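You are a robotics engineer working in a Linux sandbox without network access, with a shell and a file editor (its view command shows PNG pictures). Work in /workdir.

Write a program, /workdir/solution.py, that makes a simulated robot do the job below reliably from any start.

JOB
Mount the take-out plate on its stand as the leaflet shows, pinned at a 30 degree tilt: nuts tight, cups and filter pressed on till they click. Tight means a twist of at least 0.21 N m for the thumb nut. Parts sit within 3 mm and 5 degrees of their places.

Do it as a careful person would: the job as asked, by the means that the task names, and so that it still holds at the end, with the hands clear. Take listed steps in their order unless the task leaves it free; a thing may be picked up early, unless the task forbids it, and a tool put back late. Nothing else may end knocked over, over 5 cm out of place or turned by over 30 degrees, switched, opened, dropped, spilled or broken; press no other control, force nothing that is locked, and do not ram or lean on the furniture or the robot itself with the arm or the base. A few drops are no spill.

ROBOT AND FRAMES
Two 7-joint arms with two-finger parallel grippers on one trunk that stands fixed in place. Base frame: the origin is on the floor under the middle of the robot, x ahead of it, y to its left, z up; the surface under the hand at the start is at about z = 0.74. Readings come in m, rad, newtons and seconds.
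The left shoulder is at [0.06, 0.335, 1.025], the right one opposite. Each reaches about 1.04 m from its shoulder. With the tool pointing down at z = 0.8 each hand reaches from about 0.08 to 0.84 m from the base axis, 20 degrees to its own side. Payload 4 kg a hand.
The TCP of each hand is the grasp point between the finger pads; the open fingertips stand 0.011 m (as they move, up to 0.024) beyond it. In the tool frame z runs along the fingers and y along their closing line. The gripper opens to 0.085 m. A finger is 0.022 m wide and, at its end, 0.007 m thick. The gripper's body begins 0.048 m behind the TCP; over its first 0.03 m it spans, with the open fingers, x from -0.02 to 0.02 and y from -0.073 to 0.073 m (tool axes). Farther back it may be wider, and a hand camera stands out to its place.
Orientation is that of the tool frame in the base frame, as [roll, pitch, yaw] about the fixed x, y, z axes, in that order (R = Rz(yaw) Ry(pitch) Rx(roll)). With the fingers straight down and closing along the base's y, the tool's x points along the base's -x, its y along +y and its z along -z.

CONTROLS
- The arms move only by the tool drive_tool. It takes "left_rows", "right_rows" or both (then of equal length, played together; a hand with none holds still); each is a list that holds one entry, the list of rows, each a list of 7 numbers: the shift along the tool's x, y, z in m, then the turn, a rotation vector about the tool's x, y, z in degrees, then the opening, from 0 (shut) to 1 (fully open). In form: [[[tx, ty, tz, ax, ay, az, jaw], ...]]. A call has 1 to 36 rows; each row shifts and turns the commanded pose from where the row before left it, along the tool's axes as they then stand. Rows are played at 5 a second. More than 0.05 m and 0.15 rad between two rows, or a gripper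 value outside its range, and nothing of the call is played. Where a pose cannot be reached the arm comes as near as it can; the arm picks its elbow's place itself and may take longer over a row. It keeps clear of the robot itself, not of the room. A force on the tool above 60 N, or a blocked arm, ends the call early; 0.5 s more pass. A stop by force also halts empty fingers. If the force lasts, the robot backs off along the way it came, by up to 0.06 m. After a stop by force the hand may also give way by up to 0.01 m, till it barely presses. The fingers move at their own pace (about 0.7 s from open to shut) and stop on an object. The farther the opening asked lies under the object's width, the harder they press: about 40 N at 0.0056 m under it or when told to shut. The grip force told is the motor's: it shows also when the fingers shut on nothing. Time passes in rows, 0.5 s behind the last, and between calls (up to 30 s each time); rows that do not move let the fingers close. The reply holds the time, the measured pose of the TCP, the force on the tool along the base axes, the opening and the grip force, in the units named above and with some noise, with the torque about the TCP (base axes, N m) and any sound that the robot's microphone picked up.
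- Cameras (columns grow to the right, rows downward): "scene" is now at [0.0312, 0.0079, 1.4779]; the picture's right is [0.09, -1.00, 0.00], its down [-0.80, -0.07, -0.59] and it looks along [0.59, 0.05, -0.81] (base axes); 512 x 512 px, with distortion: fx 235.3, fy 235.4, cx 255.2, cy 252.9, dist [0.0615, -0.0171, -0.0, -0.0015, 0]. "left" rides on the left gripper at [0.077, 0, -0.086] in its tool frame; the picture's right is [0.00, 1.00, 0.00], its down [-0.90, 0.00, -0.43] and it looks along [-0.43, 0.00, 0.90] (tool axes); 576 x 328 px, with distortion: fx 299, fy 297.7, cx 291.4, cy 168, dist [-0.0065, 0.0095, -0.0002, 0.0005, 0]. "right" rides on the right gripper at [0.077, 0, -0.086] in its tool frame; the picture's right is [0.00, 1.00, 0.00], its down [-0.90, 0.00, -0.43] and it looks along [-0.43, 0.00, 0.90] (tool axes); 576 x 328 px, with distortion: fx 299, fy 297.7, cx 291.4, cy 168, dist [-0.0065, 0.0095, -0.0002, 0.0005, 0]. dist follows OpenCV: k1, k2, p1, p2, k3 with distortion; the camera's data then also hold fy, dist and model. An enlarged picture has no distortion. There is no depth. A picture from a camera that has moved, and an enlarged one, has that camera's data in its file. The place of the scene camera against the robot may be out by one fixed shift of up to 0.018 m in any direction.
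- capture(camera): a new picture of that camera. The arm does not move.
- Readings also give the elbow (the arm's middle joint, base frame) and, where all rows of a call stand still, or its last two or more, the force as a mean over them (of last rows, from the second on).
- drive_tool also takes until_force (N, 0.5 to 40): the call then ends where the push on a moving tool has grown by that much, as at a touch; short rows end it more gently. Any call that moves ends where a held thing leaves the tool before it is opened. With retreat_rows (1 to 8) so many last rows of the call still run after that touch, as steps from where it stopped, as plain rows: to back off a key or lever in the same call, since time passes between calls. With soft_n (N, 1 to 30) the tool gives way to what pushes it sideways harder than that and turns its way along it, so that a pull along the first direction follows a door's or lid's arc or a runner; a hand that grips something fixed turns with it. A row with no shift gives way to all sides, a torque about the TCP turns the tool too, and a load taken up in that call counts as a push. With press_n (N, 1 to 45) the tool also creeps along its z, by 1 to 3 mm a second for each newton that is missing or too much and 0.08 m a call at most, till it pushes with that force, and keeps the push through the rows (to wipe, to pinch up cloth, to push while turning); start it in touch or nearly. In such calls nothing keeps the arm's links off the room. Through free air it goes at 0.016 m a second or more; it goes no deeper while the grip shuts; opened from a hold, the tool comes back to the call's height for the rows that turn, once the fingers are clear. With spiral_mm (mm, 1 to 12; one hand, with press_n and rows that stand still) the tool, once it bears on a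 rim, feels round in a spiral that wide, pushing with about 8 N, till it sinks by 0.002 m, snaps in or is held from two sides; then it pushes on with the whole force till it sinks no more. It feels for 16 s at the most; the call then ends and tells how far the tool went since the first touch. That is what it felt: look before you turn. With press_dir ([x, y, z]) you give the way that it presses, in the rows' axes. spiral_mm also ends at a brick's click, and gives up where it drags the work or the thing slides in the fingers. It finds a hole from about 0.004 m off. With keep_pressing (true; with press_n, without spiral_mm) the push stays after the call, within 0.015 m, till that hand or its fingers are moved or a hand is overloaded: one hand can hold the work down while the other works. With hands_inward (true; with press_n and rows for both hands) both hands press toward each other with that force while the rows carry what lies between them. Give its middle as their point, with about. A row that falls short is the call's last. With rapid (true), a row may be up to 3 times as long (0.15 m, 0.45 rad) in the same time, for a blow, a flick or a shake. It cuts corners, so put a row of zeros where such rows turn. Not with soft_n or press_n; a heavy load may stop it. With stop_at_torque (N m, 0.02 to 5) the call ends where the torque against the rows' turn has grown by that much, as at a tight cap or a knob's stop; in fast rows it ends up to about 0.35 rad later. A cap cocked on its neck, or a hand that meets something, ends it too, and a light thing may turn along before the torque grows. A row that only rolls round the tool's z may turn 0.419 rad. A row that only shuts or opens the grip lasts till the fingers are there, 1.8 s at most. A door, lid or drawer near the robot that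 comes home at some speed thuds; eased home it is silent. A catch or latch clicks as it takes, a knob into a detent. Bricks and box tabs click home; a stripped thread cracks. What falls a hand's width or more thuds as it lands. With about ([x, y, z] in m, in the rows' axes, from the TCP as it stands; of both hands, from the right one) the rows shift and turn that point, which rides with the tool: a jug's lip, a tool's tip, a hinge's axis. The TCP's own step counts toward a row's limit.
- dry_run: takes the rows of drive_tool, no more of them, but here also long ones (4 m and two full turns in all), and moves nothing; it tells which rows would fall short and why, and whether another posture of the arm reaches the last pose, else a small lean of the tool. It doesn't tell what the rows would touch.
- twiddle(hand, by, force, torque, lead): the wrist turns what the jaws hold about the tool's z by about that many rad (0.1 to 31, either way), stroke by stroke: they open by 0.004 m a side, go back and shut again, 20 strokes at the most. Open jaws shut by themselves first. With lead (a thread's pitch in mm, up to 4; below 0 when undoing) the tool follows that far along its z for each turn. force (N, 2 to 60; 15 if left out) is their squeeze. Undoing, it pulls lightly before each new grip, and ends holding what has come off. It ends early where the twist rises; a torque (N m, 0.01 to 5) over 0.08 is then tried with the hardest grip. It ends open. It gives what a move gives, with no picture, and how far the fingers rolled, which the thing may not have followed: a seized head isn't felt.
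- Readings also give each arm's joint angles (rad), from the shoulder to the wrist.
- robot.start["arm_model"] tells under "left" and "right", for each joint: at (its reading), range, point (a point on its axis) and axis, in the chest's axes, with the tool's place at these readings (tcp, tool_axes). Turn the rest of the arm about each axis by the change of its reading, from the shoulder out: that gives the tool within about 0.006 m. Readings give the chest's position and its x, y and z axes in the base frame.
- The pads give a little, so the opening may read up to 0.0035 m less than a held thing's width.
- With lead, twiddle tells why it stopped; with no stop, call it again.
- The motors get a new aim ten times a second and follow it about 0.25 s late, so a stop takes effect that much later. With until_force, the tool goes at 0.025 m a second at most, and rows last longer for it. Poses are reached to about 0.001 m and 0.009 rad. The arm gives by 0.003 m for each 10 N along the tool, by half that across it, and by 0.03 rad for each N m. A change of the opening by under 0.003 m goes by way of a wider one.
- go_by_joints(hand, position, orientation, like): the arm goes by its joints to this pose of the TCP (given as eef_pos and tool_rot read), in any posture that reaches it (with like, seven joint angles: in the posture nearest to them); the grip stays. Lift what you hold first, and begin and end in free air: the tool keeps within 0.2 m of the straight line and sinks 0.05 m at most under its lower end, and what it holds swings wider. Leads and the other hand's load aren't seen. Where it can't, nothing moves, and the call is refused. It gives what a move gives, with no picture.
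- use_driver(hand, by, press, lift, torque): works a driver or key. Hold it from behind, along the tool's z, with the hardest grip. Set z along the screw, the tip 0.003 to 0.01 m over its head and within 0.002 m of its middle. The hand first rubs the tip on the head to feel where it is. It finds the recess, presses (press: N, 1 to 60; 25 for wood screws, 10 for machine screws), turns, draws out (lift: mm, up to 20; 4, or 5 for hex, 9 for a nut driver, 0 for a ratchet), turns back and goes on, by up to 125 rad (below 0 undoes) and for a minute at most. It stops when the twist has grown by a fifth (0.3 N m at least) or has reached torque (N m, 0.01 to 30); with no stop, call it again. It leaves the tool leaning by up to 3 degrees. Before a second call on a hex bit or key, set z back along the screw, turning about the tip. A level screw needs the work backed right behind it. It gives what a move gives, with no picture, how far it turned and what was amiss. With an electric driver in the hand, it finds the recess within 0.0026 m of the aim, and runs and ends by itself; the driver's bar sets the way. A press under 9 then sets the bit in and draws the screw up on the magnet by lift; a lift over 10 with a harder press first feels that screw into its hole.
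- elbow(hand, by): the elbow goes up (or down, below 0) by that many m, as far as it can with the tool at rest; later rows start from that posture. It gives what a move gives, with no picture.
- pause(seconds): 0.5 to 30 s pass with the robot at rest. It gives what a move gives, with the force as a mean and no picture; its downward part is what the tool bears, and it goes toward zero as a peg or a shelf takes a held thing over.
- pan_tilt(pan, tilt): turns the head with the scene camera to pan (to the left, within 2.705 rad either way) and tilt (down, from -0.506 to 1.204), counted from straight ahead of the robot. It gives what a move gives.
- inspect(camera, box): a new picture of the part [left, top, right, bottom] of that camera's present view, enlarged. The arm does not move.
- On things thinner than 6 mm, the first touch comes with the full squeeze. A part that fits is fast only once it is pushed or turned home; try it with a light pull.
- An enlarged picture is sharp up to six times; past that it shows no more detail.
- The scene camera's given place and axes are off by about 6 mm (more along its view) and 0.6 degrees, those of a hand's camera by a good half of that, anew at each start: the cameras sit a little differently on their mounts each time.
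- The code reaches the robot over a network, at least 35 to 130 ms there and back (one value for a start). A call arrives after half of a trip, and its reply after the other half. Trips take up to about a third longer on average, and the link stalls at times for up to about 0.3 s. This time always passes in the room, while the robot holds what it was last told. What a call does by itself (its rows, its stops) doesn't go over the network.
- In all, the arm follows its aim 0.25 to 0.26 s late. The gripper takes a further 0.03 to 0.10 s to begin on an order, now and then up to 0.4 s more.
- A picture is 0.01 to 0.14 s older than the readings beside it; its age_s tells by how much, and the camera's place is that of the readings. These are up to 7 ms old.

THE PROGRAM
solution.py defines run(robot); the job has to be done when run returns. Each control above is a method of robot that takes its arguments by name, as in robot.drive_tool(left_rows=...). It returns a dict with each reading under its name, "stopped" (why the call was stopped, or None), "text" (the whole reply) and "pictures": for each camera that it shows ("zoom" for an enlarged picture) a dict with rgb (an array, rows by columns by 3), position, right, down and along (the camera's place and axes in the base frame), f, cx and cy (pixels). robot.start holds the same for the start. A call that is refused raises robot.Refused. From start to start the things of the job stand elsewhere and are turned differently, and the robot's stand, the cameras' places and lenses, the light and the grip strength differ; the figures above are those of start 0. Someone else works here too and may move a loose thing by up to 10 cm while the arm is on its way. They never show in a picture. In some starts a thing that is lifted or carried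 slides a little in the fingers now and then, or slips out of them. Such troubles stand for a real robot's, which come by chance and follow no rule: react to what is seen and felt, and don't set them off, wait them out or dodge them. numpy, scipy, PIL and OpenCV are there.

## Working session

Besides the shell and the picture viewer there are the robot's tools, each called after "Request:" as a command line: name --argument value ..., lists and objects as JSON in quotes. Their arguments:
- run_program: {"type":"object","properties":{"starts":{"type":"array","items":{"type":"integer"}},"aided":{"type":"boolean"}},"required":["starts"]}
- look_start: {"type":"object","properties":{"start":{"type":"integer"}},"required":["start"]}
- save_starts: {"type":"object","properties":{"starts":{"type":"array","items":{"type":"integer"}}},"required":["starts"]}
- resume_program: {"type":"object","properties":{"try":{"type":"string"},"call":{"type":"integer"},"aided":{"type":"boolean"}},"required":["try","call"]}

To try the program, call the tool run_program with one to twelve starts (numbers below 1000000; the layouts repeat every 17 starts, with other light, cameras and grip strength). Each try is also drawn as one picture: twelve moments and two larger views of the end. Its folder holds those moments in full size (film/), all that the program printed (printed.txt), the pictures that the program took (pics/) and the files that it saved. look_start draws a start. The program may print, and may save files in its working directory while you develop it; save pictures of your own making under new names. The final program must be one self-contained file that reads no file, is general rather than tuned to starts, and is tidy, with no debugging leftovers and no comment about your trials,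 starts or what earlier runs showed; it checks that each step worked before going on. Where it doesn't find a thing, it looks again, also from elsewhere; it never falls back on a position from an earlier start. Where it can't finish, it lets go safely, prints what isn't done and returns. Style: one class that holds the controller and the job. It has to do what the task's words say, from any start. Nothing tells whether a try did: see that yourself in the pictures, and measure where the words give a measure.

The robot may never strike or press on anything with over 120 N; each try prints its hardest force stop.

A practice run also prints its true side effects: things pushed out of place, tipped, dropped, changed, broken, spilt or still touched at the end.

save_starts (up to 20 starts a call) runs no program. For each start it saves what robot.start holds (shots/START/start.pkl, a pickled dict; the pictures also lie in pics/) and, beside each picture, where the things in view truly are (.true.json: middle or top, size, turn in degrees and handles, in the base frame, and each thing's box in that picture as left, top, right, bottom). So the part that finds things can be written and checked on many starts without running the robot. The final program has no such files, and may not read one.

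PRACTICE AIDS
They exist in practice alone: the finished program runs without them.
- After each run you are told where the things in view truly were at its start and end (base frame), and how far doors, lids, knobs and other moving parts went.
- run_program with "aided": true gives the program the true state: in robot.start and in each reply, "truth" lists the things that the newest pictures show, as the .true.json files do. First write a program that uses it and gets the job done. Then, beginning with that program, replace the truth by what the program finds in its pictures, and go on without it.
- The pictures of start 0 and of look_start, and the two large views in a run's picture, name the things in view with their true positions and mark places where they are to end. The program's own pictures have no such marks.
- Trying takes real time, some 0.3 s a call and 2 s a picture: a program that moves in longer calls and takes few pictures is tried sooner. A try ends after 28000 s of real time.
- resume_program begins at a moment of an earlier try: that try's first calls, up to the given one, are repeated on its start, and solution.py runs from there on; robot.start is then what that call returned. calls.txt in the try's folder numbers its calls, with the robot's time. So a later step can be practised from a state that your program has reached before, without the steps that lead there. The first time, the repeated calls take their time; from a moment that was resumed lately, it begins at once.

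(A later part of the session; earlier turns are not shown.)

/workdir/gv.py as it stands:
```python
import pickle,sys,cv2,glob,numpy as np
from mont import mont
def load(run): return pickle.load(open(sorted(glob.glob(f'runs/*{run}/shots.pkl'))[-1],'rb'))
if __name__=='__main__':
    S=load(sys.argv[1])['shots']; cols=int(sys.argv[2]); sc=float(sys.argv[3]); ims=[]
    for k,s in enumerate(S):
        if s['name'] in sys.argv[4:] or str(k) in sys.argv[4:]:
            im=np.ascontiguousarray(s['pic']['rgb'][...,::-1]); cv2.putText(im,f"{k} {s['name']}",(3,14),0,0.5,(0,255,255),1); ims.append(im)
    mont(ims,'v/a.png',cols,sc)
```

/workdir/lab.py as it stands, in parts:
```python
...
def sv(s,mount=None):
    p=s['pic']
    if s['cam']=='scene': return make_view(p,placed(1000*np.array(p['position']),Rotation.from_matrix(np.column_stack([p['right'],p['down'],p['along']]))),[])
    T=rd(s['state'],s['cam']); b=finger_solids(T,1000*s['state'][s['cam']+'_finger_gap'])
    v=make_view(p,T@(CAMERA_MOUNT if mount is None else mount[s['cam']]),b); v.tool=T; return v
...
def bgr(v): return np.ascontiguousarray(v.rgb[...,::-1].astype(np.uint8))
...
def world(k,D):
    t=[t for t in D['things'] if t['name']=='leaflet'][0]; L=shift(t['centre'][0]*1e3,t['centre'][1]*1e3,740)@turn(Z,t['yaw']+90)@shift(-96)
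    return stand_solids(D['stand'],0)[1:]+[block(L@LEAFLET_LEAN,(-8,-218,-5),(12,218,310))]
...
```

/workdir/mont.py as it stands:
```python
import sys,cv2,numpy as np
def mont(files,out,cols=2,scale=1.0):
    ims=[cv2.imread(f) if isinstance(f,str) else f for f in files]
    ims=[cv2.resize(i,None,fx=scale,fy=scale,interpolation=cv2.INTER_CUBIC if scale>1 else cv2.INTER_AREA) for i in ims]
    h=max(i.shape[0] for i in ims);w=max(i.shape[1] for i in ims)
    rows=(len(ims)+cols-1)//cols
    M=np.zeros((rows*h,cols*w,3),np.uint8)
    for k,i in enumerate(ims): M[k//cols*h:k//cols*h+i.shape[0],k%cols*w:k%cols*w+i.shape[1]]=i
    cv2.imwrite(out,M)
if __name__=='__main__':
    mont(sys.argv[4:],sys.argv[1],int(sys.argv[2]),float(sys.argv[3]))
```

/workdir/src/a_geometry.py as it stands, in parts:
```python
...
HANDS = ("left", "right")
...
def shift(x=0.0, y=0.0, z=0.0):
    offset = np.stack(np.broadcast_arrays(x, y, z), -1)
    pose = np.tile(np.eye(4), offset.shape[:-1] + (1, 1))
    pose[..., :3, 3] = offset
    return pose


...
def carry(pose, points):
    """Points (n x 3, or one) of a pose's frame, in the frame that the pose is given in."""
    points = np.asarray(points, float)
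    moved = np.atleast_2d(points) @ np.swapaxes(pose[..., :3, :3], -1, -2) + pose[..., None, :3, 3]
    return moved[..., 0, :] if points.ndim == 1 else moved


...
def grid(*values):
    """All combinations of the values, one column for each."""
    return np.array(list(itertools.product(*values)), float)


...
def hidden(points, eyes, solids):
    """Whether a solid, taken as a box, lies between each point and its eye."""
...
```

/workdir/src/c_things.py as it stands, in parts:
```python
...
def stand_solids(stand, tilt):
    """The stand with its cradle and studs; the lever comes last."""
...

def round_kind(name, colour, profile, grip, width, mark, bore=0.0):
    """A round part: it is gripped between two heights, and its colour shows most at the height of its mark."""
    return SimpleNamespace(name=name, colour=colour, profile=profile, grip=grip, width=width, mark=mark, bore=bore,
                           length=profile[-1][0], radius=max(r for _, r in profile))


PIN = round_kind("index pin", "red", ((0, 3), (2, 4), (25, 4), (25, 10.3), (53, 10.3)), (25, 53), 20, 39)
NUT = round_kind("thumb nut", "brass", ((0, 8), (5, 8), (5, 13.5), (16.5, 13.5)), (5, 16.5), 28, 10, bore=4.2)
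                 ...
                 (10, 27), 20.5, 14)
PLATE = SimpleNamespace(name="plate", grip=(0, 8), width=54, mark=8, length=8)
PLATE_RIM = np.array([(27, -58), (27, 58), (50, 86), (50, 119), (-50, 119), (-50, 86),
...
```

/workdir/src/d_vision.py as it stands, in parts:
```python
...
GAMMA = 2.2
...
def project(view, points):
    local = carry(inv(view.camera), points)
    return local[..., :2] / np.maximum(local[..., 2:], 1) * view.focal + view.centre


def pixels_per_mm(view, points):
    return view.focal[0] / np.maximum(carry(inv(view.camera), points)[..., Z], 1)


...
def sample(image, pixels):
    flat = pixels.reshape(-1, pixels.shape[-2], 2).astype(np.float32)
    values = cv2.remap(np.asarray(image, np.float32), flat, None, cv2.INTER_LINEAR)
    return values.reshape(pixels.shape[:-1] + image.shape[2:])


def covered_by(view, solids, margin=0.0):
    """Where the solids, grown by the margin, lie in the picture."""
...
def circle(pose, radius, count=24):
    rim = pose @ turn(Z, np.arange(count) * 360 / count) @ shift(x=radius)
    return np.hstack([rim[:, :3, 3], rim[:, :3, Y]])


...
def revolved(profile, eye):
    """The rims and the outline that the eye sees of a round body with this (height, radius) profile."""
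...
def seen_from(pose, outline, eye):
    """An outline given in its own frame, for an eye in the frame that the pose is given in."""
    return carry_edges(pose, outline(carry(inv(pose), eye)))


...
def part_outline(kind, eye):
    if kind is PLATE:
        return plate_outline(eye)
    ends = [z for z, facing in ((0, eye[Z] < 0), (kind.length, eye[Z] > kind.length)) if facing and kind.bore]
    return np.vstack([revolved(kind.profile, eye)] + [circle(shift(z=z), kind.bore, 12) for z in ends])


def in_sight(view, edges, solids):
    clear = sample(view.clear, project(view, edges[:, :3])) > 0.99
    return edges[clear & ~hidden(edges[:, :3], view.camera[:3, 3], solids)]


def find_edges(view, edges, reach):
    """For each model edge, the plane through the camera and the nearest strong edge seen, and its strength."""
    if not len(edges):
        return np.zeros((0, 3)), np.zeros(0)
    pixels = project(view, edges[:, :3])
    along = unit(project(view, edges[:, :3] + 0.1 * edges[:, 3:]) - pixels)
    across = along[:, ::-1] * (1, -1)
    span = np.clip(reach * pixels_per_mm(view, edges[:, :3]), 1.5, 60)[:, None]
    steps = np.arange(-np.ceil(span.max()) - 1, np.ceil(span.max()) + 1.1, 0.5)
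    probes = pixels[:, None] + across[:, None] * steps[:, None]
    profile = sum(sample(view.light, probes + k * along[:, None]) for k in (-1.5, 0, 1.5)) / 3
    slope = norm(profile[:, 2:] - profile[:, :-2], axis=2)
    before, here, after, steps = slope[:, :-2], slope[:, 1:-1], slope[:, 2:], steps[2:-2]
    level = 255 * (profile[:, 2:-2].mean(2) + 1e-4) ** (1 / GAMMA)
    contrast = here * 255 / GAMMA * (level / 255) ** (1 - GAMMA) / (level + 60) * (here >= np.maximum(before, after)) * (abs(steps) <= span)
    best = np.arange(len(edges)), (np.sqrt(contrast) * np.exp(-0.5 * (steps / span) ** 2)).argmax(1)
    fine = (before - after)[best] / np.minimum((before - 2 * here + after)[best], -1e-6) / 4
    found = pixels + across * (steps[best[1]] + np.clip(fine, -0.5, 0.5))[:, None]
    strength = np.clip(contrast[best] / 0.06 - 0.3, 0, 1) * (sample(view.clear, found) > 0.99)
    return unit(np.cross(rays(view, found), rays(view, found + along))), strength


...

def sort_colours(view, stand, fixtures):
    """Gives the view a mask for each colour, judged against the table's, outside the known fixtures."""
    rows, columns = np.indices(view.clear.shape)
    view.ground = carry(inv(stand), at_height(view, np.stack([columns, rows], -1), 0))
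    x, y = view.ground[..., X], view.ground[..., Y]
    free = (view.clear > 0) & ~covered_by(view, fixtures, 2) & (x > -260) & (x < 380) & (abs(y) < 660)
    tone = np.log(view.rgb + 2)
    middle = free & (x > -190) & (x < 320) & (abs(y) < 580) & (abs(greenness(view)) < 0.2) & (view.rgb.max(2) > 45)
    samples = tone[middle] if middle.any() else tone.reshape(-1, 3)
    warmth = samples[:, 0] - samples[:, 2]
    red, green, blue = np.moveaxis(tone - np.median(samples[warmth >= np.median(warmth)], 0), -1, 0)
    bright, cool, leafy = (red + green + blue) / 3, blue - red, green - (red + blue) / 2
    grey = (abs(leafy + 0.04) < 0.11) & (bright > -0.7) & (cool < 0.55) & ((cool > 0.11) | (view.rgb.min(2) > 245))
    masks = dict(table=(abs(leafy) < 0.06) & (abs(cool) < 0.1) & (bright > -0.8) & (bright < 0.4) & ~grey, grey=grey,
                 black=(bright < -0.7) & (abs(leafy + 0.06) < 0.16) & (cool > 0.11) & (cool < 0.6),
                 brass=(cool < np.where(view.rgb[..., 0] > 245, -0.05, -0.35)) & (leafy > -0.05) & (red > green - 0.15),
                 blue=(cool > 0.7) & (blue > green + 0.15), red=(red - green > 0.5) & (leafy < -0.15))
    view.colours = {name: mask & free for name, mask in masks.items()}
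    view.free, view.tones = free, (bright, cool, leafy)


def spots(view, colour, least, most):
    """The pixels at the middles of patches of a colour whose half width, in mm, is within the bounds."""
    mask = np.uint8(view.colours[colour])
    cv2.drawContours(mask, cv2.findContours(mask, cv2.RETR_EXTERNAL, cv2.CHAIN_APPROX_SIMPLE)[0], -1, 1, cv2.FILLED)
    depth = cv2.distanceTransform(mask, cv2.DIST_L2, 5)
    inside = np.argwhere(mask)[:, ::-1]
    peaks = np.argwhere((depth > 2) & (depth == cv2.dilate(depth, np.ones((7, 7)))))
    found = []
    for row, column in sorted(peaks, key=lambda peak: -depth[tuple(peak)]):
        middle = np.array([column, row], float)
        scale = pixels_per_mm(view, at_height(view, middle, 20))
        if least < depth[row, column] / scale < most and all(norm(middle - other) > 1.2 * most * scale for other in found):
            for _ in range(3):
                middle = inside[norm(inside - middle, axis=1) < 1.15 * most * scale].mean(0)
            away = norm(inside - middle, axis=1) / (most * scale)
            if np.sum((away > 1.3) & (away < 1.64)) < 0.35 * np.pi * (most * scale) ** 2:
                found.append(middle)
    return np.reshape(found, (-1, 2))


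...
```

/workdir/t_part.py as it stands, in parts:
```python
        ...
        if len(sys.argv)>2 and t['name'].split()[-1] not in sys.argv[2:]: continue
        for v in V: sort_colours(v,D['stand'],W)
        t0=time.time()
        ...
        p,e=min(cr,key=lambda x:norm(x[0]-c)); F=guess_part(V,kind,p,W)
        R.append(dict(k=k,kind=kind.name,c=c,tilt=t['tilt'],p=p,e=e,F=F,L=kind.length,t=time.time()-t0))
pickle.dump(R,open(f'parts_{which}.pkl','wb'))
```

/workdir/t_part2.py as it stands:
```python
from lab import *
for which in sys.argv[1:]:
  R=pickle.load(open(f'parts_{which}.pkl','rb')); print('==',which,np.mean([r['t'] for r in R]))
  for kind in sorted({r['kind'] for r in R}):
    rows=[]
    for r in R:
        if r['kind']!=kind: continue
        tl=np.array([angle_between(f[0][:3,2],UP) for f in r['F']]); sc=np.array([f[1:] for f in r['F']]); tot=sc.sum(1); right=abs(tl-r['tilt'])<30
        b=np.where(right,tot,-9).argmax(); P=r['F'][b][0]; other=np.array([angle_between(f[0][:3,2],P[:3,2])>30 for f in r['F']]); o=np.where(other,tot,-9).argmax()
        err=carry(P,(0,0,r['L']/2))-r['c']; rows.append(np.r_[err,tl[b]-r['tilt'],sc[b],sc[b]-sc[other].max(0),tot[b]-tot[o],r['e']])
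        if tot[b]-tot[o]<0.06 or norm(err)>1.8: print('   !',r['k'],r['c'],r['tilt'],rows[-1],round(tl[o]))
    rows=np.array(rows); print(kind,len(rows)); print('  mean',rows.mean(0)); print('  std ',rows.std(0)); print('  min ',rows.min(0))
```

```bash
cd /workdir; cat devlib.py; cat e4.py; cat e6.py; ls runs
```

```text
import numpy as np, cv2, pickle, time, os, sys
from scipy.spatial.transform import Rotation as Rot
def unit(v):
    v=np.asarray(v,float); return v/np.linalg.norm(v)
def rot(axis,deg): return Rot.from_rotvec(unit(axis)*np.radians(deg)).as_matrix()
def frame(z,x):
    z=unit(z); x=unit(np.asarray(x,float)-z*(z@np.asarray(x,float))); return np.column_stack([x,np.cross(z,x),z])
CAM=np.array([0.077,0,-0.086]); ALONG=np.array([-0.4305,0,0.9026])
def down(yaw): return frame([0,0,-1],[np.cos(np.radians(yaw)),np.sin(np.radians(yaw)),0])
class Dev:
    def __init__(s,robot):
        s.robot=robot; s.r=robot.start; s.jaw={h:min(1,s.r[h+'_finger_gap']/0.085) if s.r[h+'_gripper_force']<3 else 0 for h in('left','right')}; s.shots=[]; s.t0=time.time(); s.cmd={h:s.pose(h) for h in('left','right')}; s.ref=None
    def pose(s,h): return np.array(s.r[h+'_eef_pos']), Rot.from_euler('xyz', s.r[h+'_tool_rot']).as_matrix()
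    def say(s,h,tag=''):
        r=s.r
        extra=[l for l in r['text'].split('\n') if not l.startswith(('time','left_','right_','chest','head','left joints','right joints'))]
        p,R=s.pose(h); f=lambda v,n=1:' '.join('%.*f'%(n,x) for x in v)
        rel=f(p*1e3) if s.ref is None else 'rel '+f(s.ref[1].T@(p-s.ref[0])*1e3)+' / '+f(np.degrees(Rot.from_matrix(s.ref[1].T@R).as_rotvec()))
        print(tag,h[0],'t',r['time'],rel,'| F',f(R.T@r[h+'_ft_force']),'T',f(R.T@r[h+'_wrist_torque'],2),'gap',r[h+'_finger_gap'],r[h+'_gripper_force'],('q '+f(r[h+'_joint angles'],2)) if tag=='joints' else '',(r['stopped'] or '')[:90],[e for e in extra if not e.startswith('stopped')] or '')
    def drive(s,h,rows,tag='drive',**kw):
        s.r=s.robot.drive_tool(**{h+'_rows':[[[float(x) for x in r] for r in rows]]},**kw); s.jaw[h]=rows[-1][6]; s.say(h,tag)
        p,R=s.cmd[h]
        for r in rows: p=p+R@np.array(r[:3]); R=R@Rot.from_rotvec(np.radians(r[3:6])).as_matrix()
        s.cmd[h]=s.pose(h) if s.r['stopped'] or 'press_n' in kw or 'about' in kw or 'reach' in s.r['text'] else (p,R)
        return s.r
    def rows(s,h,p2,R2,jaw=None,step=0.045,n=None):
        p,R=s.cmd[h]; jaw=s.jaw[h] if jaw is None else jaw
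        p2=np.asarray(p2,float)
        rv=Rot.from_matrix(R.T@R2).as_rotvec()
        if n is None: n=int(max(np.ceil(np.linalg.norm(p2-p)/step),np.ceil(np.linalg.norm(rv)/0.14),1))
        out=[];Rc=R
        for i in range(n):
            out.append(list(Rc.T@(p2-p)/n)+list(np.degrees(rv/n))+[jaw]); Rc=Rc@Rot.from_rotvec(rv/n).as_matrix()
        return out
    def move(s,h,p2,R2=None,jaw=None,step=0.045,**kw):
        if R2 is None: R2=s.pose(h)[1]
        s.drive(h,s.rows(h,p2,R2,jaw,step),'move',**kw)
    def grip(s,h,jaw): s.drive(h,[[0]*6+[jaw]],'grip')
    def joints(s,h,p,R,like=None):
        kw={} if like is None else dict(like=[float(x) for x in like])
        try:
            s.r=s.robot.go_by_joints(hand=h,position=[float(x) for x in p],orientation=[float(x) for x in Rot.from_matrix(R).as_euler('xyz')],**kw); s.say(h,'joints')
            s.cmd[h]=(np.array(p,float),R)
        except s.robot.Refused as e: print('refused',e); raise
    def aim(s,h,target,dist,R):
        s.move(h,np.asarray(target)-R@(CAM+ALONG*dist),R)
    def snap(s,c,name='',box=None):
        if box is None: r=s.robot.capture(camera=c); pic=r['pictures'][c]
        else: r=s.robot.inspect(camera=c,box=[int(b) for b in box]); pic=r['pictures']['zoom']
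        pic=dict(pic); pic['name']=name; pic['cam']=c; pic['poses']={h:s.pose(h) for h in('left','right')}; pic['gaps']={h:s.r[h+'_finger_gap'] for h in ('left','right')}; pic['truth']=r.get('truth'); pic['box']=box
        s.shots.append(pic); print('snap',len(s.shots)-1,name,[(t['centre'],t.get('yaw'),t.get('tilt'),t.get('now')) for t in (pic['truth'] or []) if name.split()[0] in t['name'] and t['centre'][2]>0.77]); return pic
    def save(s): pickle.dump(s.shots,open('shots.pkl','wb'))
O=np.array([0.6,0,0.74]); RT=rot([0,1,0],-30); N=RT[:,2]
def cr(x,y,z): return O+[0,0,0.095]+RT@np.array([x,y,z-4])/1e3   # z from cradle top
HB=[196,160,388,269]
def pick(d,h,name,xy,z,yaw,jaw):
    R=down(yaw); g=np.array([*xy,0.74+z/1e3]); d.ref=None
    d.joints(h,g+[0,0,0.15],R); d.ref=(g,R); d.move(h,g+[0,0,0.04],R,jaw); d.move(h,g,R,step=0.01); d.grip(h,0); d.move(h,g+[0,0,0.18],R); d.snap(h,name,HB)
def over(d,h,name,x,y,z,yaw,up):
    R=RT@down(yaw); g=cr(x,y,z); d.ref=None; d.joints(h,g+N*0.12,R); d.ref=(g,R); d.move(h,g+N*up/1e3,R); d.snap(h,name,HB); return g,R
def away(d,h,name,R,jaw):
    d.grip(h,jaw); d.drive(h,[[0,0,-0.001,0,0,0,jaw]]); d.cmd[h]=d.pose(h); d.move(h,d.cmd[h][0]+N*0.1); d.snap(h,name,[196,110,388,219])
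def run(robot):
    d=Dev(robot)
    try:
        h='right'
        pick(d,h,'nut',(0.614,-0.2655),27,90,0.5); g,R=over(d,h,'nut',0,-42,8+27,90,20)
        d.move(h,g,R,step=0.002,until_force=4); d.snap(h,'nut',HB)
        for i in range(4):
            d.r=robot.twiddle(hand=h,by=31,force=20,torque=0.3,lead=1.25); d.say(h,'twiddle'); txt=d.r['text']; d.snap(h,'nut',HB)
            if 'twist' in txt or d.r['stopped']: break
        away(d,h,'take-out',R,0.45)
        pick(d,h,'dowel',(0.438,-0.393),24+22,90,0.4); g,R=over(d,h,'dowel',0,-73,8+24+3,90,24)
        d.move(h,g-N*0.002,R,step=0.002,until_force=5); d.snap(h,'dowel',HB)
        if (d.pose(h)[0]-g)@N>0.003: d.drive(h,[[0]*7]*15,'press',press_n=12,spiral_mm=3); d.snap(h,'dowel',HB)
        away(d,h,'dowel',R,0.3)
        pick(d,h,'filter',(0.5405,-0.427),24+12,90,0.45); g,R=over(d,h,'filter',0,0,12+24+12,90,15)
        d.move(h,g-N*0.002,R,step=0.002,until_force=4); d.snap(h,'filter',HB)
        for f in (8,15,25,35):
            d.drive(h,[[0]*7]*6,'press %d'%f,press_n=f)
            if 'click' in d.r['text']: break
        away(d,h,'filter',R,0.4); d.ref=None; d.joints(h,[0.4,-0.4,1.0],down(90))
        h='left'
        pick(d,h,'cup',(0.656,0.3073),10+24+10,270,0.45); g,R=over(d,h,'cup',-35,103,12+24+10,225,15)
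        d.move(h,g-N*0.002,R,step=0.002,until_force=4); d.snap(h,'cup',HB)
        for f in (8,15,25,35):
            d.drive(h,[[0]*7]*6,'press %d'%f,press_n=f)
            if 'click' in d.r['text']: break
        away(d,h,'cup',R,0.4); d.ref=None; d.joints(h,[0.4,0.4,1.0],down(270))
    finally: d.save()
def run(robot):
    d=Dev(robot); print(time.time())
    try:
        RL=frame([0,-1,0],[0,0,1]); pl=np.array([0.4,0.0,0.93])
        d.joints('right',[0.35,-0.4,1.15],down(90)); d.joints('left',pl,RL)
        R=rot([1,0,0],25)@down(270); R=rot([1,0,0],25)@down(90)
        d.joints('right',pl+[0,0.06,0]-R@(CAM+ALONG*0.3),R)
        for j in (1,0.45,0.24):
            d.grip('left',j); d.snap('right','g')
        d.joints('left',pl,frame([0,-1,0],[-1,0,0])); d.snap('right','g')
        d.joints('right',[0.2,-0.6,1.15],down(90)); d.joints('left',[0.2,0.6,1.15],down(270))
        for pan in (1.0,0,-1.0):
            d.r=robot.pan_tilt(pan=pan,tilt=0.6); d.snap('scene','g')
    finally: d.save(); print(time.time())
002_start1
003_start0
004_start0
005_start0
006_start0
007_start0
008_start0
009_start0
009_start17
009_start34
010_start11
010_start14
011_start0
011_start1
011_start10
011_start12
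011_start13
011_start16
011_start2
011_start4
011_start5
011_start7
011_start8
011_start9
```

```bash
cd /workdir; python - <<'E'
import re
s=open('src/c_things.py').read()
a=s.index('PIN = round_kind'); b=s.index('PLATE = Simple')
s=s[:a]+'''PIN = round_kind("index pin", "red", ((0, 3), (2, 4), (25, 4), (25, 10.3), (51, 10.3), (53, 8.5)), (25, 53), 20, 39)
NUT = round_kind("thumb nut", "brass", ((0, 8), (5, 8), (5, 13.4), (16.4, 13.2)), (5, 16.4), 28, 10, bores={16.4: 4.2})
DOWEL = round_kind("dowel", "grey", ((0, 3), (2, 4), (18, 4), (18, 7), (34, 7)), (18, 34), 14, 32)
FILTER = round_kind("filter", "blue", ((0, 11), (26, 11), (28, 9)), (2, 26), 22, 14, bores={0: 4})
CUP = round_kind("cup", "black", ((0, 8), (9.3, 8), (12.5, 10.4), (16, 7.8), (19.5, 10.4), (21.9, 8.1), (27, 11.1)),
                 (10, 27), 20.5, 14)
'''+s[b:]
s=s.replace('mark, bore=0.0):','mark, bores=()):').replace('mark=mark, bore=bore,','mark=mark, bores=dict(bores),')
open('src/c_things.py','w').write(s)
s=open('src/d_vision.py').read()
s=s.replace('''    ends = [z for z, facing in ((0, eye[Z] < 0), (kind.length, eye[Z] > kind.length)) if facing and kind.bore]
    return np.vstack([revolved(kind.profile, eye)] + [circle(shift(z=z), kind.bore, 12) for z in ends])''',
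'''    bores = [circle(shift(z=z), radius, 12) for z, radius in kind.bores.items() if (eye[Z] > z) == (z > 0)]
    return np.vstack([revolved(kind.profile, eye)] + bores)''')
s=s.replace('''    contrast = here * 255 / GAMMA * (level / 255) ** (1 - GAMMA) / (level + 60) * (here >= np.maximum(before, after)) * (abs(steps) <= span)
''','''    contrast = here * 255 / GAMMA * (level / 255) ** (1 - GAMMA) / (level + 60)
    contrast *= (here >= np.maximum(before, after)) & (abs(steps) <= span)
''')
open('src/d_vision.py','w').write(s)
E
(python t_part.py look > /tmp/l.txt &  python t_part.py zoom > /tmp/z.txt; wait); grep none /tmp/l.txt | head -20; python t_part2.py look
```

```text
0 thumb nut none [ 614. -265.  748.]
4 thumb nut none [ 584. -405.  748.]
== look 0.6007883978671715
   ! 0 [623. 387. 763.] 0 [ 0.73 -0.3   1.8   0.02  0.49  0.38  0.27  0.08  0.35  0.34] 180
   ! 4 [540. 427. 763.] 0 [-0.41  0.22  2.11  0.02  0.47  0.32  0.27  0.03  0.3   0.32] 180
   ! 4 [719. 416. 753.] 0 [-0.34  0.31  2.21  0.04  0.57  0.03  0.36 -0.15  0.21  0.69] 180
   ! 4 [552. 323. 763.] 0 [-0.61 -0.48  2.06  0.03  0.43  0.28  0.25  0.01  0.26  0.34] 180
   ! 4 [606. 335. 763.] 0 [-0.25 -0.28  2.11  0.03  0.53  0.2   0.3  -0.01  0.31  0.21] 180
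   ! 9 [845. 445. 753.] 0 [-1.1   0.26  2.85  0.02  0.63  0.02  0.32 -0.1   0.22  0.07] 180
   ! 9 [585. 427. 763.] 0 [-0.13 -0.42  2.04  0.05  0.59  0.33  0.41  0.01  0.41  0.06] 180
   ! 10 [623. 409. 763.] 0 [-0.4   0.09  1.85  0.03  0.52  0.35  0.33  0.08  0.41  0.23] 180
   ! 10 [635. 365. 763.] 0 [-0.14 -0.27  2.26  0.05  0.5   0.35  0.3   0.03  0.32  0.12] 180
   ! 10 [802. 276. 753.] 0 [-1.24  0.16  1.77  0.04  0.53  0.12  0.25 -0.09  0.19  0.19] 180
   ! 13 [ 865. -382.  750.] 90 [-1.19  5.58  9.53  1.84  0.23  0.25  0.    0.08  0.09  1.72] 88
   ! 14 [339. 621. 753.] 0 [ 0.54 -0.07  1.75  0.04  0.59  0.23  0.35 -0.02  0.33  0.3 ] 180
   ! 16 [707. 223. 750.] 90 [-0.43  0.17  1.74  0.19  0.56  0.16  0.33 -0.01  0.33  0.31] 88
   ! 16 [694. 445. 753.] 0 [-0.6   0.25  2.26  0.02  0.52  0.1   0.33 -0.13  0.2   0.31] 180
   ! 16 [881. 382. 753.] 0 [-1.31  0.58  2.48  0.03  0.6   0.04  0.34 -0.13  0.22  0.35] 180
   ! 16 [586. 269. 763.] 0 [ 0.41 -0.07  1.85  0.03  0.53  0.33  0.34  0.04  0.38  0.13] 180
cup 46
  mean [-0.12  0.1   1.48  0.08  0.55  0.18  0.32 -0.05  0.28  0.3 ]
  std  [0.48 0.87 1.37 0.29 0.08 0.12 0.07 0.08 0.09 0.29]
  min  [-1.31 -0.54 -0.56 -0.25  0.23  0.01  0.   -0.19  0.09  0.  ]
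dowel 26
  mean [-0.03  0.13 -0.13  0.14  0.47  0.36  0.26 -0.    0.26  0.17]
  std  [0.36 0.29 0.65 0.08 0.08 0.05 0.05 0.06 0.07 0.16]
  min  [-0.67 -0.58 -1.39  0.01  0.36  0.25  0.17 -0.14  0.09  0.01]
   ! 0 [ 541. -427.  754.] 0 [-0.28  0.33 -0.34  0.11  0.63  0.56  0.07 -0.02  0.06  0.12] 180
   ! 7 [ 573. -312.  754.] 0 [-0.12  0.06  0.74  0.1   0.58  0.46  0.04 -0.02  0.02  0.04] 180
   ! 9 [ 558. -373.  754.] 0 [ 0.05  0.56 -0.06  0.12  0.56  0.58  0.04 -0.    0.03  0.25] 180
   ! 10 [ 518. -345.  754.] 0 [ 0.56 -0.79 -0.11  0.13  0.53  0.53  0.07 -0.04  0.03  0.28] 180
   ! 13 [ 213. -639.  754.] 0 [ 0.15  0.37  0.48  0.04  0.58  0.45  0.05 -0.02  0.04  0.14] 180
   ! 14 [905.  93. 754.] 0 [-0.19  0.03  0.56  0.08  0.61  0.46  0.05 -0.02  0.03  0.12] 180
filter 13
  mean [-0.01 -0.04  0.16  0.11  0.6   0.51  0.07 -0.01  0.07  0.17]
  std  [0.22 0.4  0.64 0.03 0.06 0.04 0.03 0.02 0.03 0.1 ]
  min  [-0.28 -0.79 -0.73  0.04  0.48  0.45  0.04 -0.04  0.02  0.01]
   ! 1 [ 435. -260.  750.] 90 [ 1.05 -0.88 -1.35 -0.66  0.29  0.44  0.01  0.04  0.04  0.1 ] 91
   ! 2 [ 319. -603.  750.] 90 [-16.54 -18.86   0.54  -0.46   0.32   0.44   0.01   0.01   0.03   0.81] 91
   ! 7 [464. -97. 750.] 90 [ 0.13 -0.68 -0.9  -0.32  0.35  0.37  0.09 -0.04  0.05  0.16] 90
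   ! 11 [ 457. -185.  750.] 90 [-15.07 -18.89   1.51   0.54   0.25   0.39  -0.01   0.02   0.04   0.23] 90
   ! 13 [ 310. -596.  750.] 90 [-0.23 -0.8   0.52  1.89  0.29  0.38 -0.    0.05  0.06  0.53] 90
index pin 13
  mean [-2.18 -3.46 -0.32  0.11  0.34  0.42  0.08  0.01  0.1   0.3 ]
  std  [5.82 6.58 0.78 1.17 0.04 0.05 0.05 0.05 0.06 0.22]
  min  [-16.54 -18.89  -1.35  -1.66   0.25   0.31  -0.01  -0.04   0.03   0.04]
   ! 2 [ 205. -821.  748.] 0 [0.23 0.45 2.41 0.03 0.54 0.64 0.29 0.17 0.48 0.09] 89
   ! 11 [ 535. -284.  748.] 0 [ 0.04 -0.38  1.82  0.02  0.53  0.69  0.29  0.18  0.5   0.07] 90
   ! 11 [ 756. -410.  748.] 0 [-0.44  0.16  1.88  0.06  0.49  0.62  0.23  0.2   0.46  0.09] 88
thumb nut 24
  mean [-0.03  0.12  0.7   0.06  0.53  0.65  0.27  0.2   0.51  0.22]
  std  [0.32 0.35 0.69 0.03 0.03 0.06 0.04 0.06 0.07 0.24]
  min  [-0.59 -0.43 -0.57  0.    0.49  0.5   0.18  0.06  0.36  0.01]
```

```bash
cd /workdir; cat e3.py | head -50; for r in 007 008; do grep -v "^snap\|^joints" runs/${r}_start0/printed.txt | cut -c1-330 | grep -i "twiddle\|press\|push\|snap" ; done; grep -v "^snap\|^joints" runs/006_start0/printed.txt | cut -c1-220 | head -30
```

```text
O=np.array([0.6,0,0.74]); RT=rot([0,1,0],-30); N=RT[:,2]
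def cr(x,y,z): return O+[0,0,0.095]+RT@np.array([x,y,z-4])/1e3   # z from cradle top
HB=[196,160,388,269]
def run(robot):
    d=Dev(robot)
    try:
        h='left'; p,R=d.pose(h); d.move(h,p-R[:,2]*0.08); d.joints(h,[0.45,0.35,1.0],down(282))
        h='right'; a=np.array([np.cos(np.radians(64)),np.sin(np.radians(64)),0]); k=np.array([0.507,-0.297,0.75])-a*0.0125
        R=frame(0.5*a+[0,0,-0.866],a); g=k-R[:,2]*0.0205
        d.joints(h,g-R[:,2]*0.08,R); d.ref=(g,R); d.move(h,g-R[:,2]*0.03,R,0.45); d.snap(h,'pin',HB); d.move(h,g,R,step=0.01,until_force=8); d.grip(h,0); d.snap(h,'pin',HB)
        d.move(h,g+[0,0,0.06],R); d.snap(h,'pin',HB)
        hole=O+[-0.055*0.866,-0.168,0.095-0.0275]; a=np.array([0,1.,0]); R=frame(0.5*a+[0,0,-0.866],a); g=hole-a*0.014-R[:,2]*0.0205
        d.ref=(g,np.eye(3)); d.move(h,g-a*0.04,R); d.snap('scene','pin',[270,180,390,300]); d.move(h,g-a*0.028,R); d.snap(h,'pin')
        d.drive(h,[[0]*7]*15,'press',press_n=12,press_dir=list(map(float,R.T@a)),spiral_mm=4); d.snap(h,'pin',HB)
        d.grip(h,0.45); d.move(h,d.cmd[h][0]-R[:,2]*0.08); d.snap(h,'pin'); d.snap(h,'tilt'); d.ref=None
        d.joints(h,[0.4,-0.4,1.0],down(90))
        h='left'; c=np.array([0.491,0.375,0.752]); R=down(282.3); g=c+[0,0,0.0203+0.001]
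        d.joints(h,g+[0,0,0.08],R); d.ref=(g,R); d.move(h,g+[0,0,0.03],R,0.85); d.move(h,g,R,step=0.01,until_force=8); d.grip(h,0); d.snap(h,'take-out')
        d.move(h,g+[0,0,0.2],R); d.snap(h,'take-out')
        R=RT@down(270); g=cr(0,0,21.3); d.joints(h,g+N*0.15,R); d.ref=(g,R); d.move(h,g+N*0.05,R); d.snap(h,'take-out'); d.snap('scene','take-out',[190,160,330,300]); d.move(h,g+N*0.026,R); d.snap(h,'take-out')
        d.drive(h,[[0]*7]*15,'press',press_n=12,spiral_mm=4); d.snap(h,'take-out')
        d.grip(h,0.85); d.move(h,d.cmd[h][0]-R[:,2]*0.1); d.snap(h,'take-out'); d.snap(h,'tilt',HB); d.ref=None
        d.joints(h,[0.4,0.4,1.0],down(270))
    finally: d.save()
twiddle r t 236.3 rel 0.1 0.5 -5.1 / 0.2 -0.1 -99.9 | F 0.3 0.7 0.0 T 0.01 -0.02 -0.01 gap 0.0412 0.1   ['fingers rolled: 17.104', 'strokes: 6']
twiddle r t 295.5 rel -0.1 -0.1 -3.0 / 0.1 0.3 -99.9 | F -0.5 0.5 0.0 T 0.07 -0.03 0.02 gap 0.0412 0.1   ['fingers rolled: 12.566', 'strokes: 5']
twiddle r t 347.0 rel 0.2 -0.1 -1.5 / 0.4 -0.0 132.5 | F 0.2 0.3 0.1 T 0.01 0.02 0.02 gap 0.0412 0.0  the twist at the wrist rose to the torque asked for ['fingers rolled: 7.854', 'strokes: 5', 'stopped: the twist at the wrist rose to the torque asked for']
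press r t 378.6 rel 0.5 -0.7 -0.8 / -0.2 0.1 -0.2 | F 1.0 -0.8 -0.6 T 0.05 0.03 0.01 gap 0.0139 39.3  stopped in row 15 (right hand): it sank and bears again, or is held from two sides; the commanded pose is now the measured one ['the right tool went since the first touch: [0.0046, 0.0, -0.0086]', 'stopped in row 15 (right hand)
move r t 399.6 rel 0.7 -0.2 -0.1 / -0.1 -0.0 0.0 | F 0.9 -0.9 1.7 T 0.04 -0.02 0.03 gap 0.0216 39.8  stopped in row 9 (right hand): the force on the tool changed by as much as was asked; the commanded pose now lies on the row's line, as far along as the tool got ['heard: snap', "stopped in row 9 (right hand): the force on the to
press 8 r t 401.4 rel 0.6 -0.2 -0.1 / -0.2 -0.0 0.0 | F -1.3 -3.7 -9.8 T 0.02 0.00 0.04 gap 0.0216 39.6   
press 15 r t 403.2 rel 0.6 -0.1 -0.0 / -0.2 -0.1 0.1 | F -3.8 -4.2 -15.5 T 0.13 -0.08 0.02 gap 0.0216 39.6   
press 25 r t 405.0 rel 0.7 -0.1 -0.0 / -0.2 -0.0 0.0 | F -6.6 -6.9 -25.1 T 0.20 -0.13 0.06 gap 0.0216 39.7   
press 35 r t 406.8 rel 0.8 -0.1 0.4 / -0.2 -0.1 0.1 | F -9.1 -8.1 -34.9 T 0.22 -0.19 0.01 gap 0.0211 39.7   
press 8 l t 432.3 rel -1.9 0.1 -2.0 / -0.0 -0.2 0.0 | F -3.0 0.5 -7.6 T -0.01 -0.08 -0.02 gap 0.0198 40.2   
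press 15 l t 434.1 rel -3.7 -0.6 -0.7 / -0.1 -0.5 -0.1 | F -5.4 0.8 -12.8 T -0.05 -0.15 0.01 gap 0.0198 39.9   
press 25 l t 435.9 rel -5.9 -1.1 1.3 / 0.1 -0.6 -0.2 | F -9.4 2.3 -25.0 T -0.06 -0.12 -0.04 gap 0.0198 40.1   
press 35 l t 437.7 rel -6.9 -1.7 2.7 / 0.2 -0.8 -0.4 | F -10.1 2.8 -35.9 T -0.19 -0.22 -0.05 gap 0.0198 40.0   
move l t 75.3 533.2 165.9 985.7 | F 1.1 0.5 0.8 T 0.02 -0.06 -0.02 gap 0.0429 0.0   
move r t 84.0 rel 0.8 1.2 -30.0 / -0.1 -0.2 0.1 | F 0.0 -0.7 1.1 T 0.00 -0.03 -0.01 gap 0.0377 0.0   
move r t 85.9 rel 0.4 -0.7 -0.8 / -0.1 -0.2 0.1 | F 0.1 -1.0 0.3 T -0.02 0.02 0.01 gap 0.0377 0.1   
grip r t 87.1 rel 0.3 -0.6 -0.9 / -0.1 -0.2 0.1 | F 0.1 1.0 0.3 T 0.00 0.00 0.02 gap 0.0198 40.2   
move r t 88.2 rel 31.0 -0.3 -52.5 / -0.1 -0.2 0.1 | F 0.4 0.5 -0.1 T 0.00 0.00 -0.01 gap 0.0198 40.6   
move r t 89.6 rel -1.0 -38.3 1.8 / -110.7 -110.3 -29.4 | F 0.1 0.9 -0.1 T 0.00 -0.00 0.01 gap 0.0198 39.4   
move r t 90.5 rel 0.5 -27.3 1.8 / -110.3 -110.6 -29.5 | F 0.3 0.5 0.9 T -0.01 -0.01 -0.02 gap 0.0198 39.9   
press r t 109.4 rel 0.0 1.5 1.4 / -111.1 -109.8 -28.5 | F -5.4 2.7 -2.5 T -0.08 -0.15 0.00 gap 0.0198 39.1   ['the right tool went since the first touch: [-0.0003, 0.0001, 0.0001]']
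grip r t 110.8 rel -0.1 1.5 1.5 / -111.1 -110.0 -28.5 | F -0.8 -0.1 -0.2 T 0.01 -0.00 0.00 gap 0.039 0.0   
move r t 111.8 rel -0.4 -34.1 69.9 / -110.3 -110.1 -28.8 | F -0.5 -0.7 0.3 T -0.00 -0.01 -0.01 gap 0.039 0.0   
move l t 117.2 rel 0.2 0.8 -29.8 / -0.2 0.1 -0.2 | F -0.1 -0.0 -1.1 T -0.01 0.02 -0.03 gap 0.0727 0.1   
move l t 119.0 rel 0.6 -0.1 0.0 / -0.2 0.1 -0.2 | F -0.3 -0.7 0.1 T -0.04 -0.03 -0.02 gap 0.0727 0.1   
grip l t 120.7 rel 0.5 0.0 0.3 / -0.1 0.1 -0.1 | F -0.0 -0.7 0.1 T 0.05 -0.12 -0.07 gap 0.054 39.8   
move l t 122.5 rel 1.0 0.2 -200.6 / -0.2 0.1 -0.2 | F -0.6 0.1 4.1 T 0.04 0.02 0.01 gap 0.054 39.2   
move l t 128.2 rel 0.0 0.1 -51.5 / -0.1 -0.2 -0.0 | F 0.6 1.9 4.1 T -0.03 -0.01 0.03 gap 0.054 39.2   
move l t 129.3 rel -0.4 -0.9 -26.1 / -0.1 -0.2 0.1 | F -0.3 2.4 3.9 T -0.04 0.00 -0.01 gap 0.054 40.2   
press l t 148.0 rel -1.0 -0.1 1.0 / -0.2 1.0 1.0 | F 6.6 6.8 -7.3 T 0.08 0.15 -0.43 gap 0.054 39.7   ['the left tool went since the first touch: [-0.0003, 0.0008, -0.0008]']
grip l t 150.6 rel -0.7 0.7 2.0 / -0.3 0.2 1.5 | F -0.1 0.1 0.3 T 0.03 -0.00 0.00 gap 0.0722 0.1   
move l t 152.0 rel -9.8 -3.1 -93.4 / -0.3 -0.5 2.0 | F -0.4 0.4 0.0 T -0.02 0.01 -0.00 gap 0.0722 0.1   
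```

```bash
cd /workdir; cat > t_tone.py <<'E'
from lab import *
M=pickle.load(open('mounts.pkl','rb'))
for k in (0,4,9,14):
    D=load(f'01[01]_start{k}'); W=world(k,D)
    for h in HANDS:
        out=[]
        for s in D['shots']:
            if s['cam']!=h or s['name']=='zoom': continue
            v=sv(s,M[k]); sort_colours(v,D['stand'],W); m=v.colours['table']
            out.append(np.median(v.rgb[m],0))
        out=np.array(out); l=np.log(out); print(k,h,len(out),'mean',out.mean(0),'min/max G',out[:,1].min().round(),out[:,1].max().round(),'cool std',(l[:,2]-l[:,0]).std().round(3),'calib G',out[:4,1].round())
D=load('011_start0'); S=[s for s in D['shots'] if s['name']=='calib' and s['cam']=='left']; N=[s for s in D['shots'] if s['name']=='look' and 'nut' in s['thing']['name']]
mont([np.ascontiguousarray(s['pic']['rgb'][...,::-1]) for s in S[:2]+N[:4]],'v/a.png',2)
E
python t_tone.py
```

```text
0 left 17 mean [139.93 131.95 116.08] min/max G 117.0 146.0 cool std 0.013 calib G [117. 132. 129. 129.]
0 right 19 mean [134.56 125.56 103.22] min/max G 113.0 146.0 cool std 0.015 calib G [129. 146. 137. 138.]
4 left 17 mean [157.78 137.46 111.13] min/max G 114.0 155.0 cool std 0.014 calib G [132. 142. 125. 131.]
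4 right 19 mean [119.81 100.79  80.63] min/max G 82.0 117.0 cool std 0.012 calib G [ 97. 115. 103. 117.]
9 left 15 mean [132.61 124.7  105.45] min/max G 111.0 139.0 cool std 0.014 calib G [120. 128. 129. 124.]
9 right 19 mean [137.44 126.52 105.23] min/max G 113.0 150.0 cool std 0.014 calib G [129. 141. 122. 142.]
14 left 28 mean [154.02 150.72 136.12] min/max G 129.0 180.0 cool std 0.016 calib G [146. 180. 174. 159.]
14 right 8 mean [142.49 137.62 123.  ] min/max G 104.0 189.0 cool std 0.012 calib G [189. 128. 135. 136.]
```

View /workdir/v/a.png

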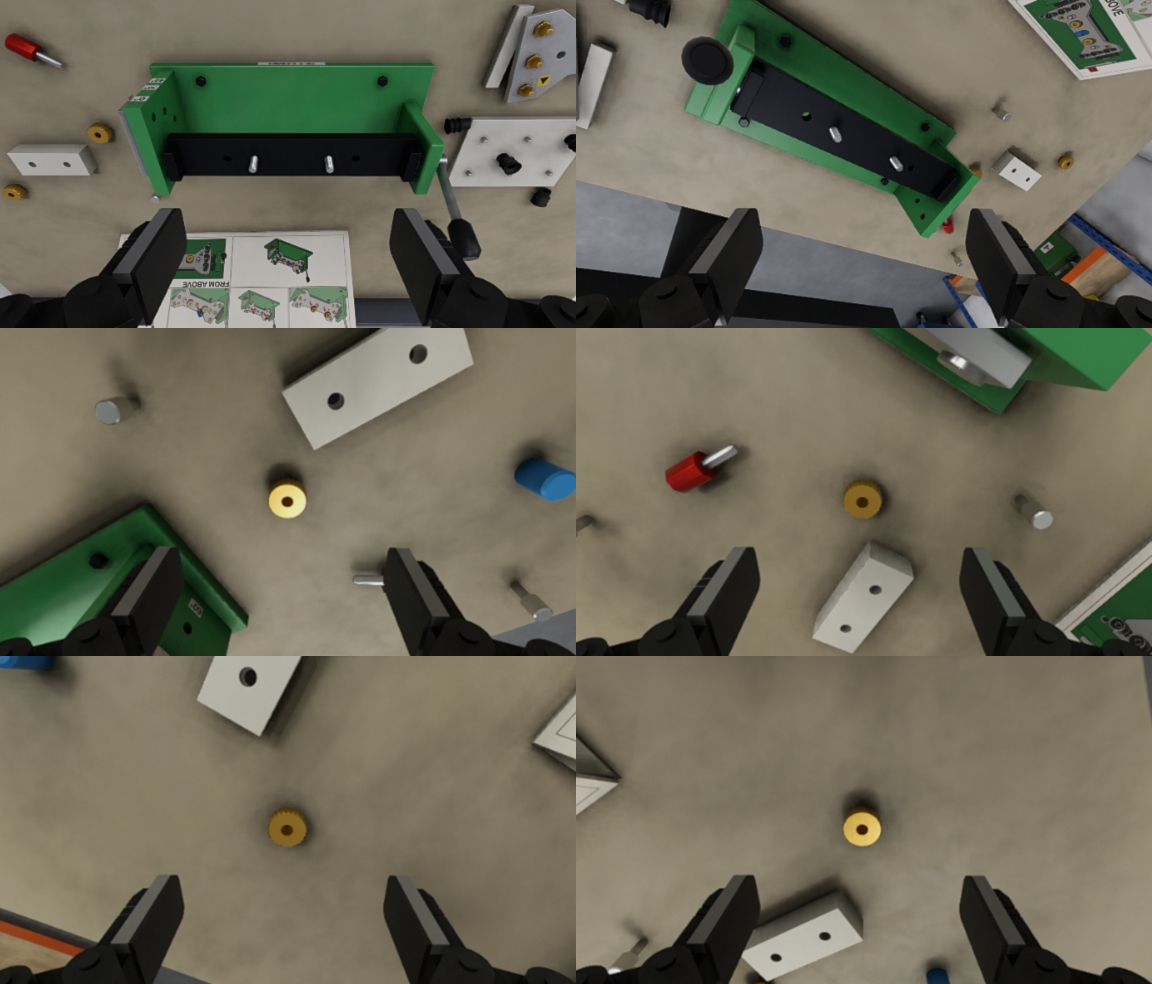

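```bash
cd /workdir; python - <<'E'
s=open('src/d_vision.py').read()
a=s.index('def sort_colours'); b=s.index('def spots(')
s=s[:a]+'''def table_tone(views, stand):
    """The table's colour, as the views show it round the stand."""
    points = carry(stand, grid(range(-180, 121, 15), range(-400, 401, 15), (0,)))
    tones = []
    for view in views:
        pixels = project(view, points[~hidden(points, view.camera[:3, 3], stand_solids(stand, 0))])
        tones.extend(np.log(sample(view.rgb, pixels)[sample(view.clear, pixels) > 0.99] + 2))
    warmth = np.dot(tones, (1, 0, -1))
    return np.median(np.array(tones)[warmth >= np.median(warmth)], 0)


def sort_colours(view, tone, fixtures):
    """Gives the view a mask for each colour, judged against the table's tone, outside the known fixtures."""
    red, green, blue = np.moveaxis(np.log(view.rgb + 2) - tone, -1, 0)
    bright, cool, leafy = (red + green + blue) / 3, blue - red, green - (red + blue) / 2
    grey = (abs(leafy + 0.04) < 0.11) & (bright > -0.7) & (cool < 0.55) & ((cool > 0.11) | (view.rgb.min(2) > 245))
    brass = (cool < -0.35) & (leafy > -0.05) & (red > green - 0.15)
    glare = (view.rgb[..., 0] > 235) & (cv2.dilate(np.uint8(brass), np.ones((25, 25))) > 0)
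    masks = dict(table=(abs(leafy) < 0.06) & (abs(cool) < 0.1) & (bright > -0.9) & (bright < 0.45) & ~grey,
                 black=(bright < -0.7) & (abs(leafy + 0.06) < 0.16) & (cool > 0.11) & (cool < 0.6),
                 grey=grey & ~glare, brass=brass | glare,
                 blue=(cool > 0.7) & (blue > green + 0.15), red=(red - green > 0.5) & (leafy < -0.15))
    view.free = (view.clear > 0) & ~covered_by(view, fixtures, 2)
    view.colours = {name: mask & view.free for name, mask in masks.items()}


'''+s[b:]
open('src/d_vision.py','w').write(s)
s=open('lab.py').read()
s+='''
def tones(D,M):
    return {h:table_tone([sv(s,M) for s in D['shots'] if s['name']=='calib' and s['cam']==h],D['stand']) for h in HANDS if h in M}
def draw(v,kind,P,half=45,size=240,solids=()):
    c=project(v,carry(P,(0,0,kind.length/2))); r=half*pixels_per_mm(v,P[:3,3]); k=size/2/r
    A=np.array([[k,0,size/2-k*c[0]],[0,k,size/2-k*c[1]]]); im=cv2.warpAffine(bgr(v),A,(size,size),flags=cv2.INTER_CUBIC)
    e=in_sight(v,seen_from(P,partial(part_outline,kind),v.camera[:3,3]),solids)
    for p in project(v,e[:,:3]): cv2.circle(im,tuple(np.int32(np.round(A@np.r_[p,1]))),0,(0,255,255))
    return im
'''
open('lab.py','w').write(s)
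s=open('t_part.py').read()
s=s.replace("W=world(k,D)\n","W=world(k,D); TN=tones(D,M[k])\n").replace("for v in V: sort_colours(v,D['stand'],W)","for v,s in zip(V,(a,b)): sort_colours(v,TN[s['cam']],W)")
s=s.replace("        R.append(","        ims+=[draw(v,kind,max(F,key=lambda f:f[1]+f[2])[0],40,160,W) for v in V] if t['tilt'] else []\n        R.append(").replace("R=[]\n","R=[]; ims=[]\n")+"\nmont(ims,f'v/{which}.png',8)\n"
open('t_part.py','w').write(s)
E
(python t_part.py look pin nut > /tmp/l.txt &  python t_part.py zoom pin nut > /tmp/z.txt; wait); grep none /tmp/l.txt /tmp/z.txt | head -20; python t_part2.py look zoom
```

```text
/tmp/l.txt:0 thumb nut none [ 614. -265.  748.]
/tmp/l.txt:4 thumb nut none [ 584. -405.  748.]
== look 0.5471923222412934
   ! 1 [ 435. -260.  750.] 90 [ 1.05 -0.86 -1.27 -0.54  0.29  0.44  0.01  0.03  0.04  0.1 ] 91
   ! 2 [ 319. -603.  750.] 90 [-16.53 -18.86   0.53  -0.51   0.32   0.45   0.01   0.02   0.03   0.82] 91
   ! 7 [464. -97. 750.] 90 [ 0.15 -0.66 -0.9  -0.34  0.34  0.37  0.08 -0.04  0.04  0.15] 90
   ! 11 [ 457. -185.  750.] 90 [-15.07 -18.9    1.49   0.56   0.25   0.38  -0.01  -0.01   0.01   0.23] 90
index pin 13
  mean [-2.18 -3.45 -0.31  0.09  0.34  0.42  0.08  0.01  0.1   0.3 ]
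  std  [5.82 6.58 0.77 1.18 0.04 0.05 0.05 0.05 0.07 0.22]
  min  [-16.53 -18.9   -1.27  -1.66   0.25   0.31  -0.01  -0.04   0.01   0.06]
   ! 2 [ 205. -821.  748.] 0 [0.24 0.43 2.4  0.02 0.54 0.67 0.29 0.2  0.51 0.01] 89
   ! 11 [ 535. -284.  748.] 0 [ 0.04 -0.38  1.82  0.02  0.52  0.69  0.28  0.19  0.51  0.07] 90
   ! 11 [ 756. -410.  748.] 0 [-0.44  0.16  1.88  0.06  0.49  0.6   0.23  0.18  0.44  0.1 ] 88
thumb nut 24
  mean [-0.03  0.12  0.7   0.06  0.53  0.65  0.27  0.2   0.51  0.19]
  std  [0.32 0.35 0.69 0.03 0.03 0.05 0.04 0.05 0.07 0.23]
  min  [-0.59 -0.43 -0.55  0.    0.49  0.53  0.18  0.07  0.37  0.  ]
== zoom 0.6739191825573261
   ! 1 [ 435. -260.  750.] 90 [  0.16 -24.31  -0.36   1.05   0.38   0.65   0.01   0.07   0.07   0.08] 89
   ! 4 [ 439. -222.  750.] 90 [  1.64 -23.89  -1.49   0.52   0.43   0.72   0.02   0.05   0.06   0.23] 90
   ! 10 [ 598. -237.  750.] 90 [ 0.12 -0.89 -0.36 -0.53  0.5   0.6   0.13 -0.1   0.04  0.21] 88
   ! 11 [ 457. -185.  750.] 90 [-14.82 -19.     0.6   -0.42   0.38   0.68   0.01   0.14   0.16   0.18] 91
   ! 13 [ 310. -596.  750.] 90 [-21.37 -11.09  -0.58  -1.03   0.4    0.68   0.04   0.03   0.07   0.36] 91
index pin 13
  mean [-2.44 -6.48 -0.37  0.27  0.48  0.62  0.11  0.01  0.13  0.23]
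  std  [6.82 9.22 0.59 0.95 0.08 0.05 0.07 0.06 0.06 0.2 ]
  min  [-21.37 -24.31  -1.49  -1.03   0.38   0.53   0.01  -0.1    0.04   0.01]
   ! 2 [ 205. -821.  748.] 0 [0.33 0.65 2.57 0.02 0.57 0.66 0.26 0.06 0.38 0.1 ] 180
   ! 11 [ 535. -284.  748.] 0 [ 0.33 -0.51  1.97  0.11  0.64  0.76  0.33  0.03  0.41  0.07] 180
thumb nut 26
  mean [0.1  0.06 0.59 0.07 0.62 0.74 0.32 0.03 0.38 0.16]
  std  [0.3  0.33 0.66 0.04 0.03 0.05 0.02 0.05 0.05 0.15]
  min  [-0.51 -0.51 -0.47  0.01  0.57  0.58  0.26 -0.04  0.29  0.01]
```

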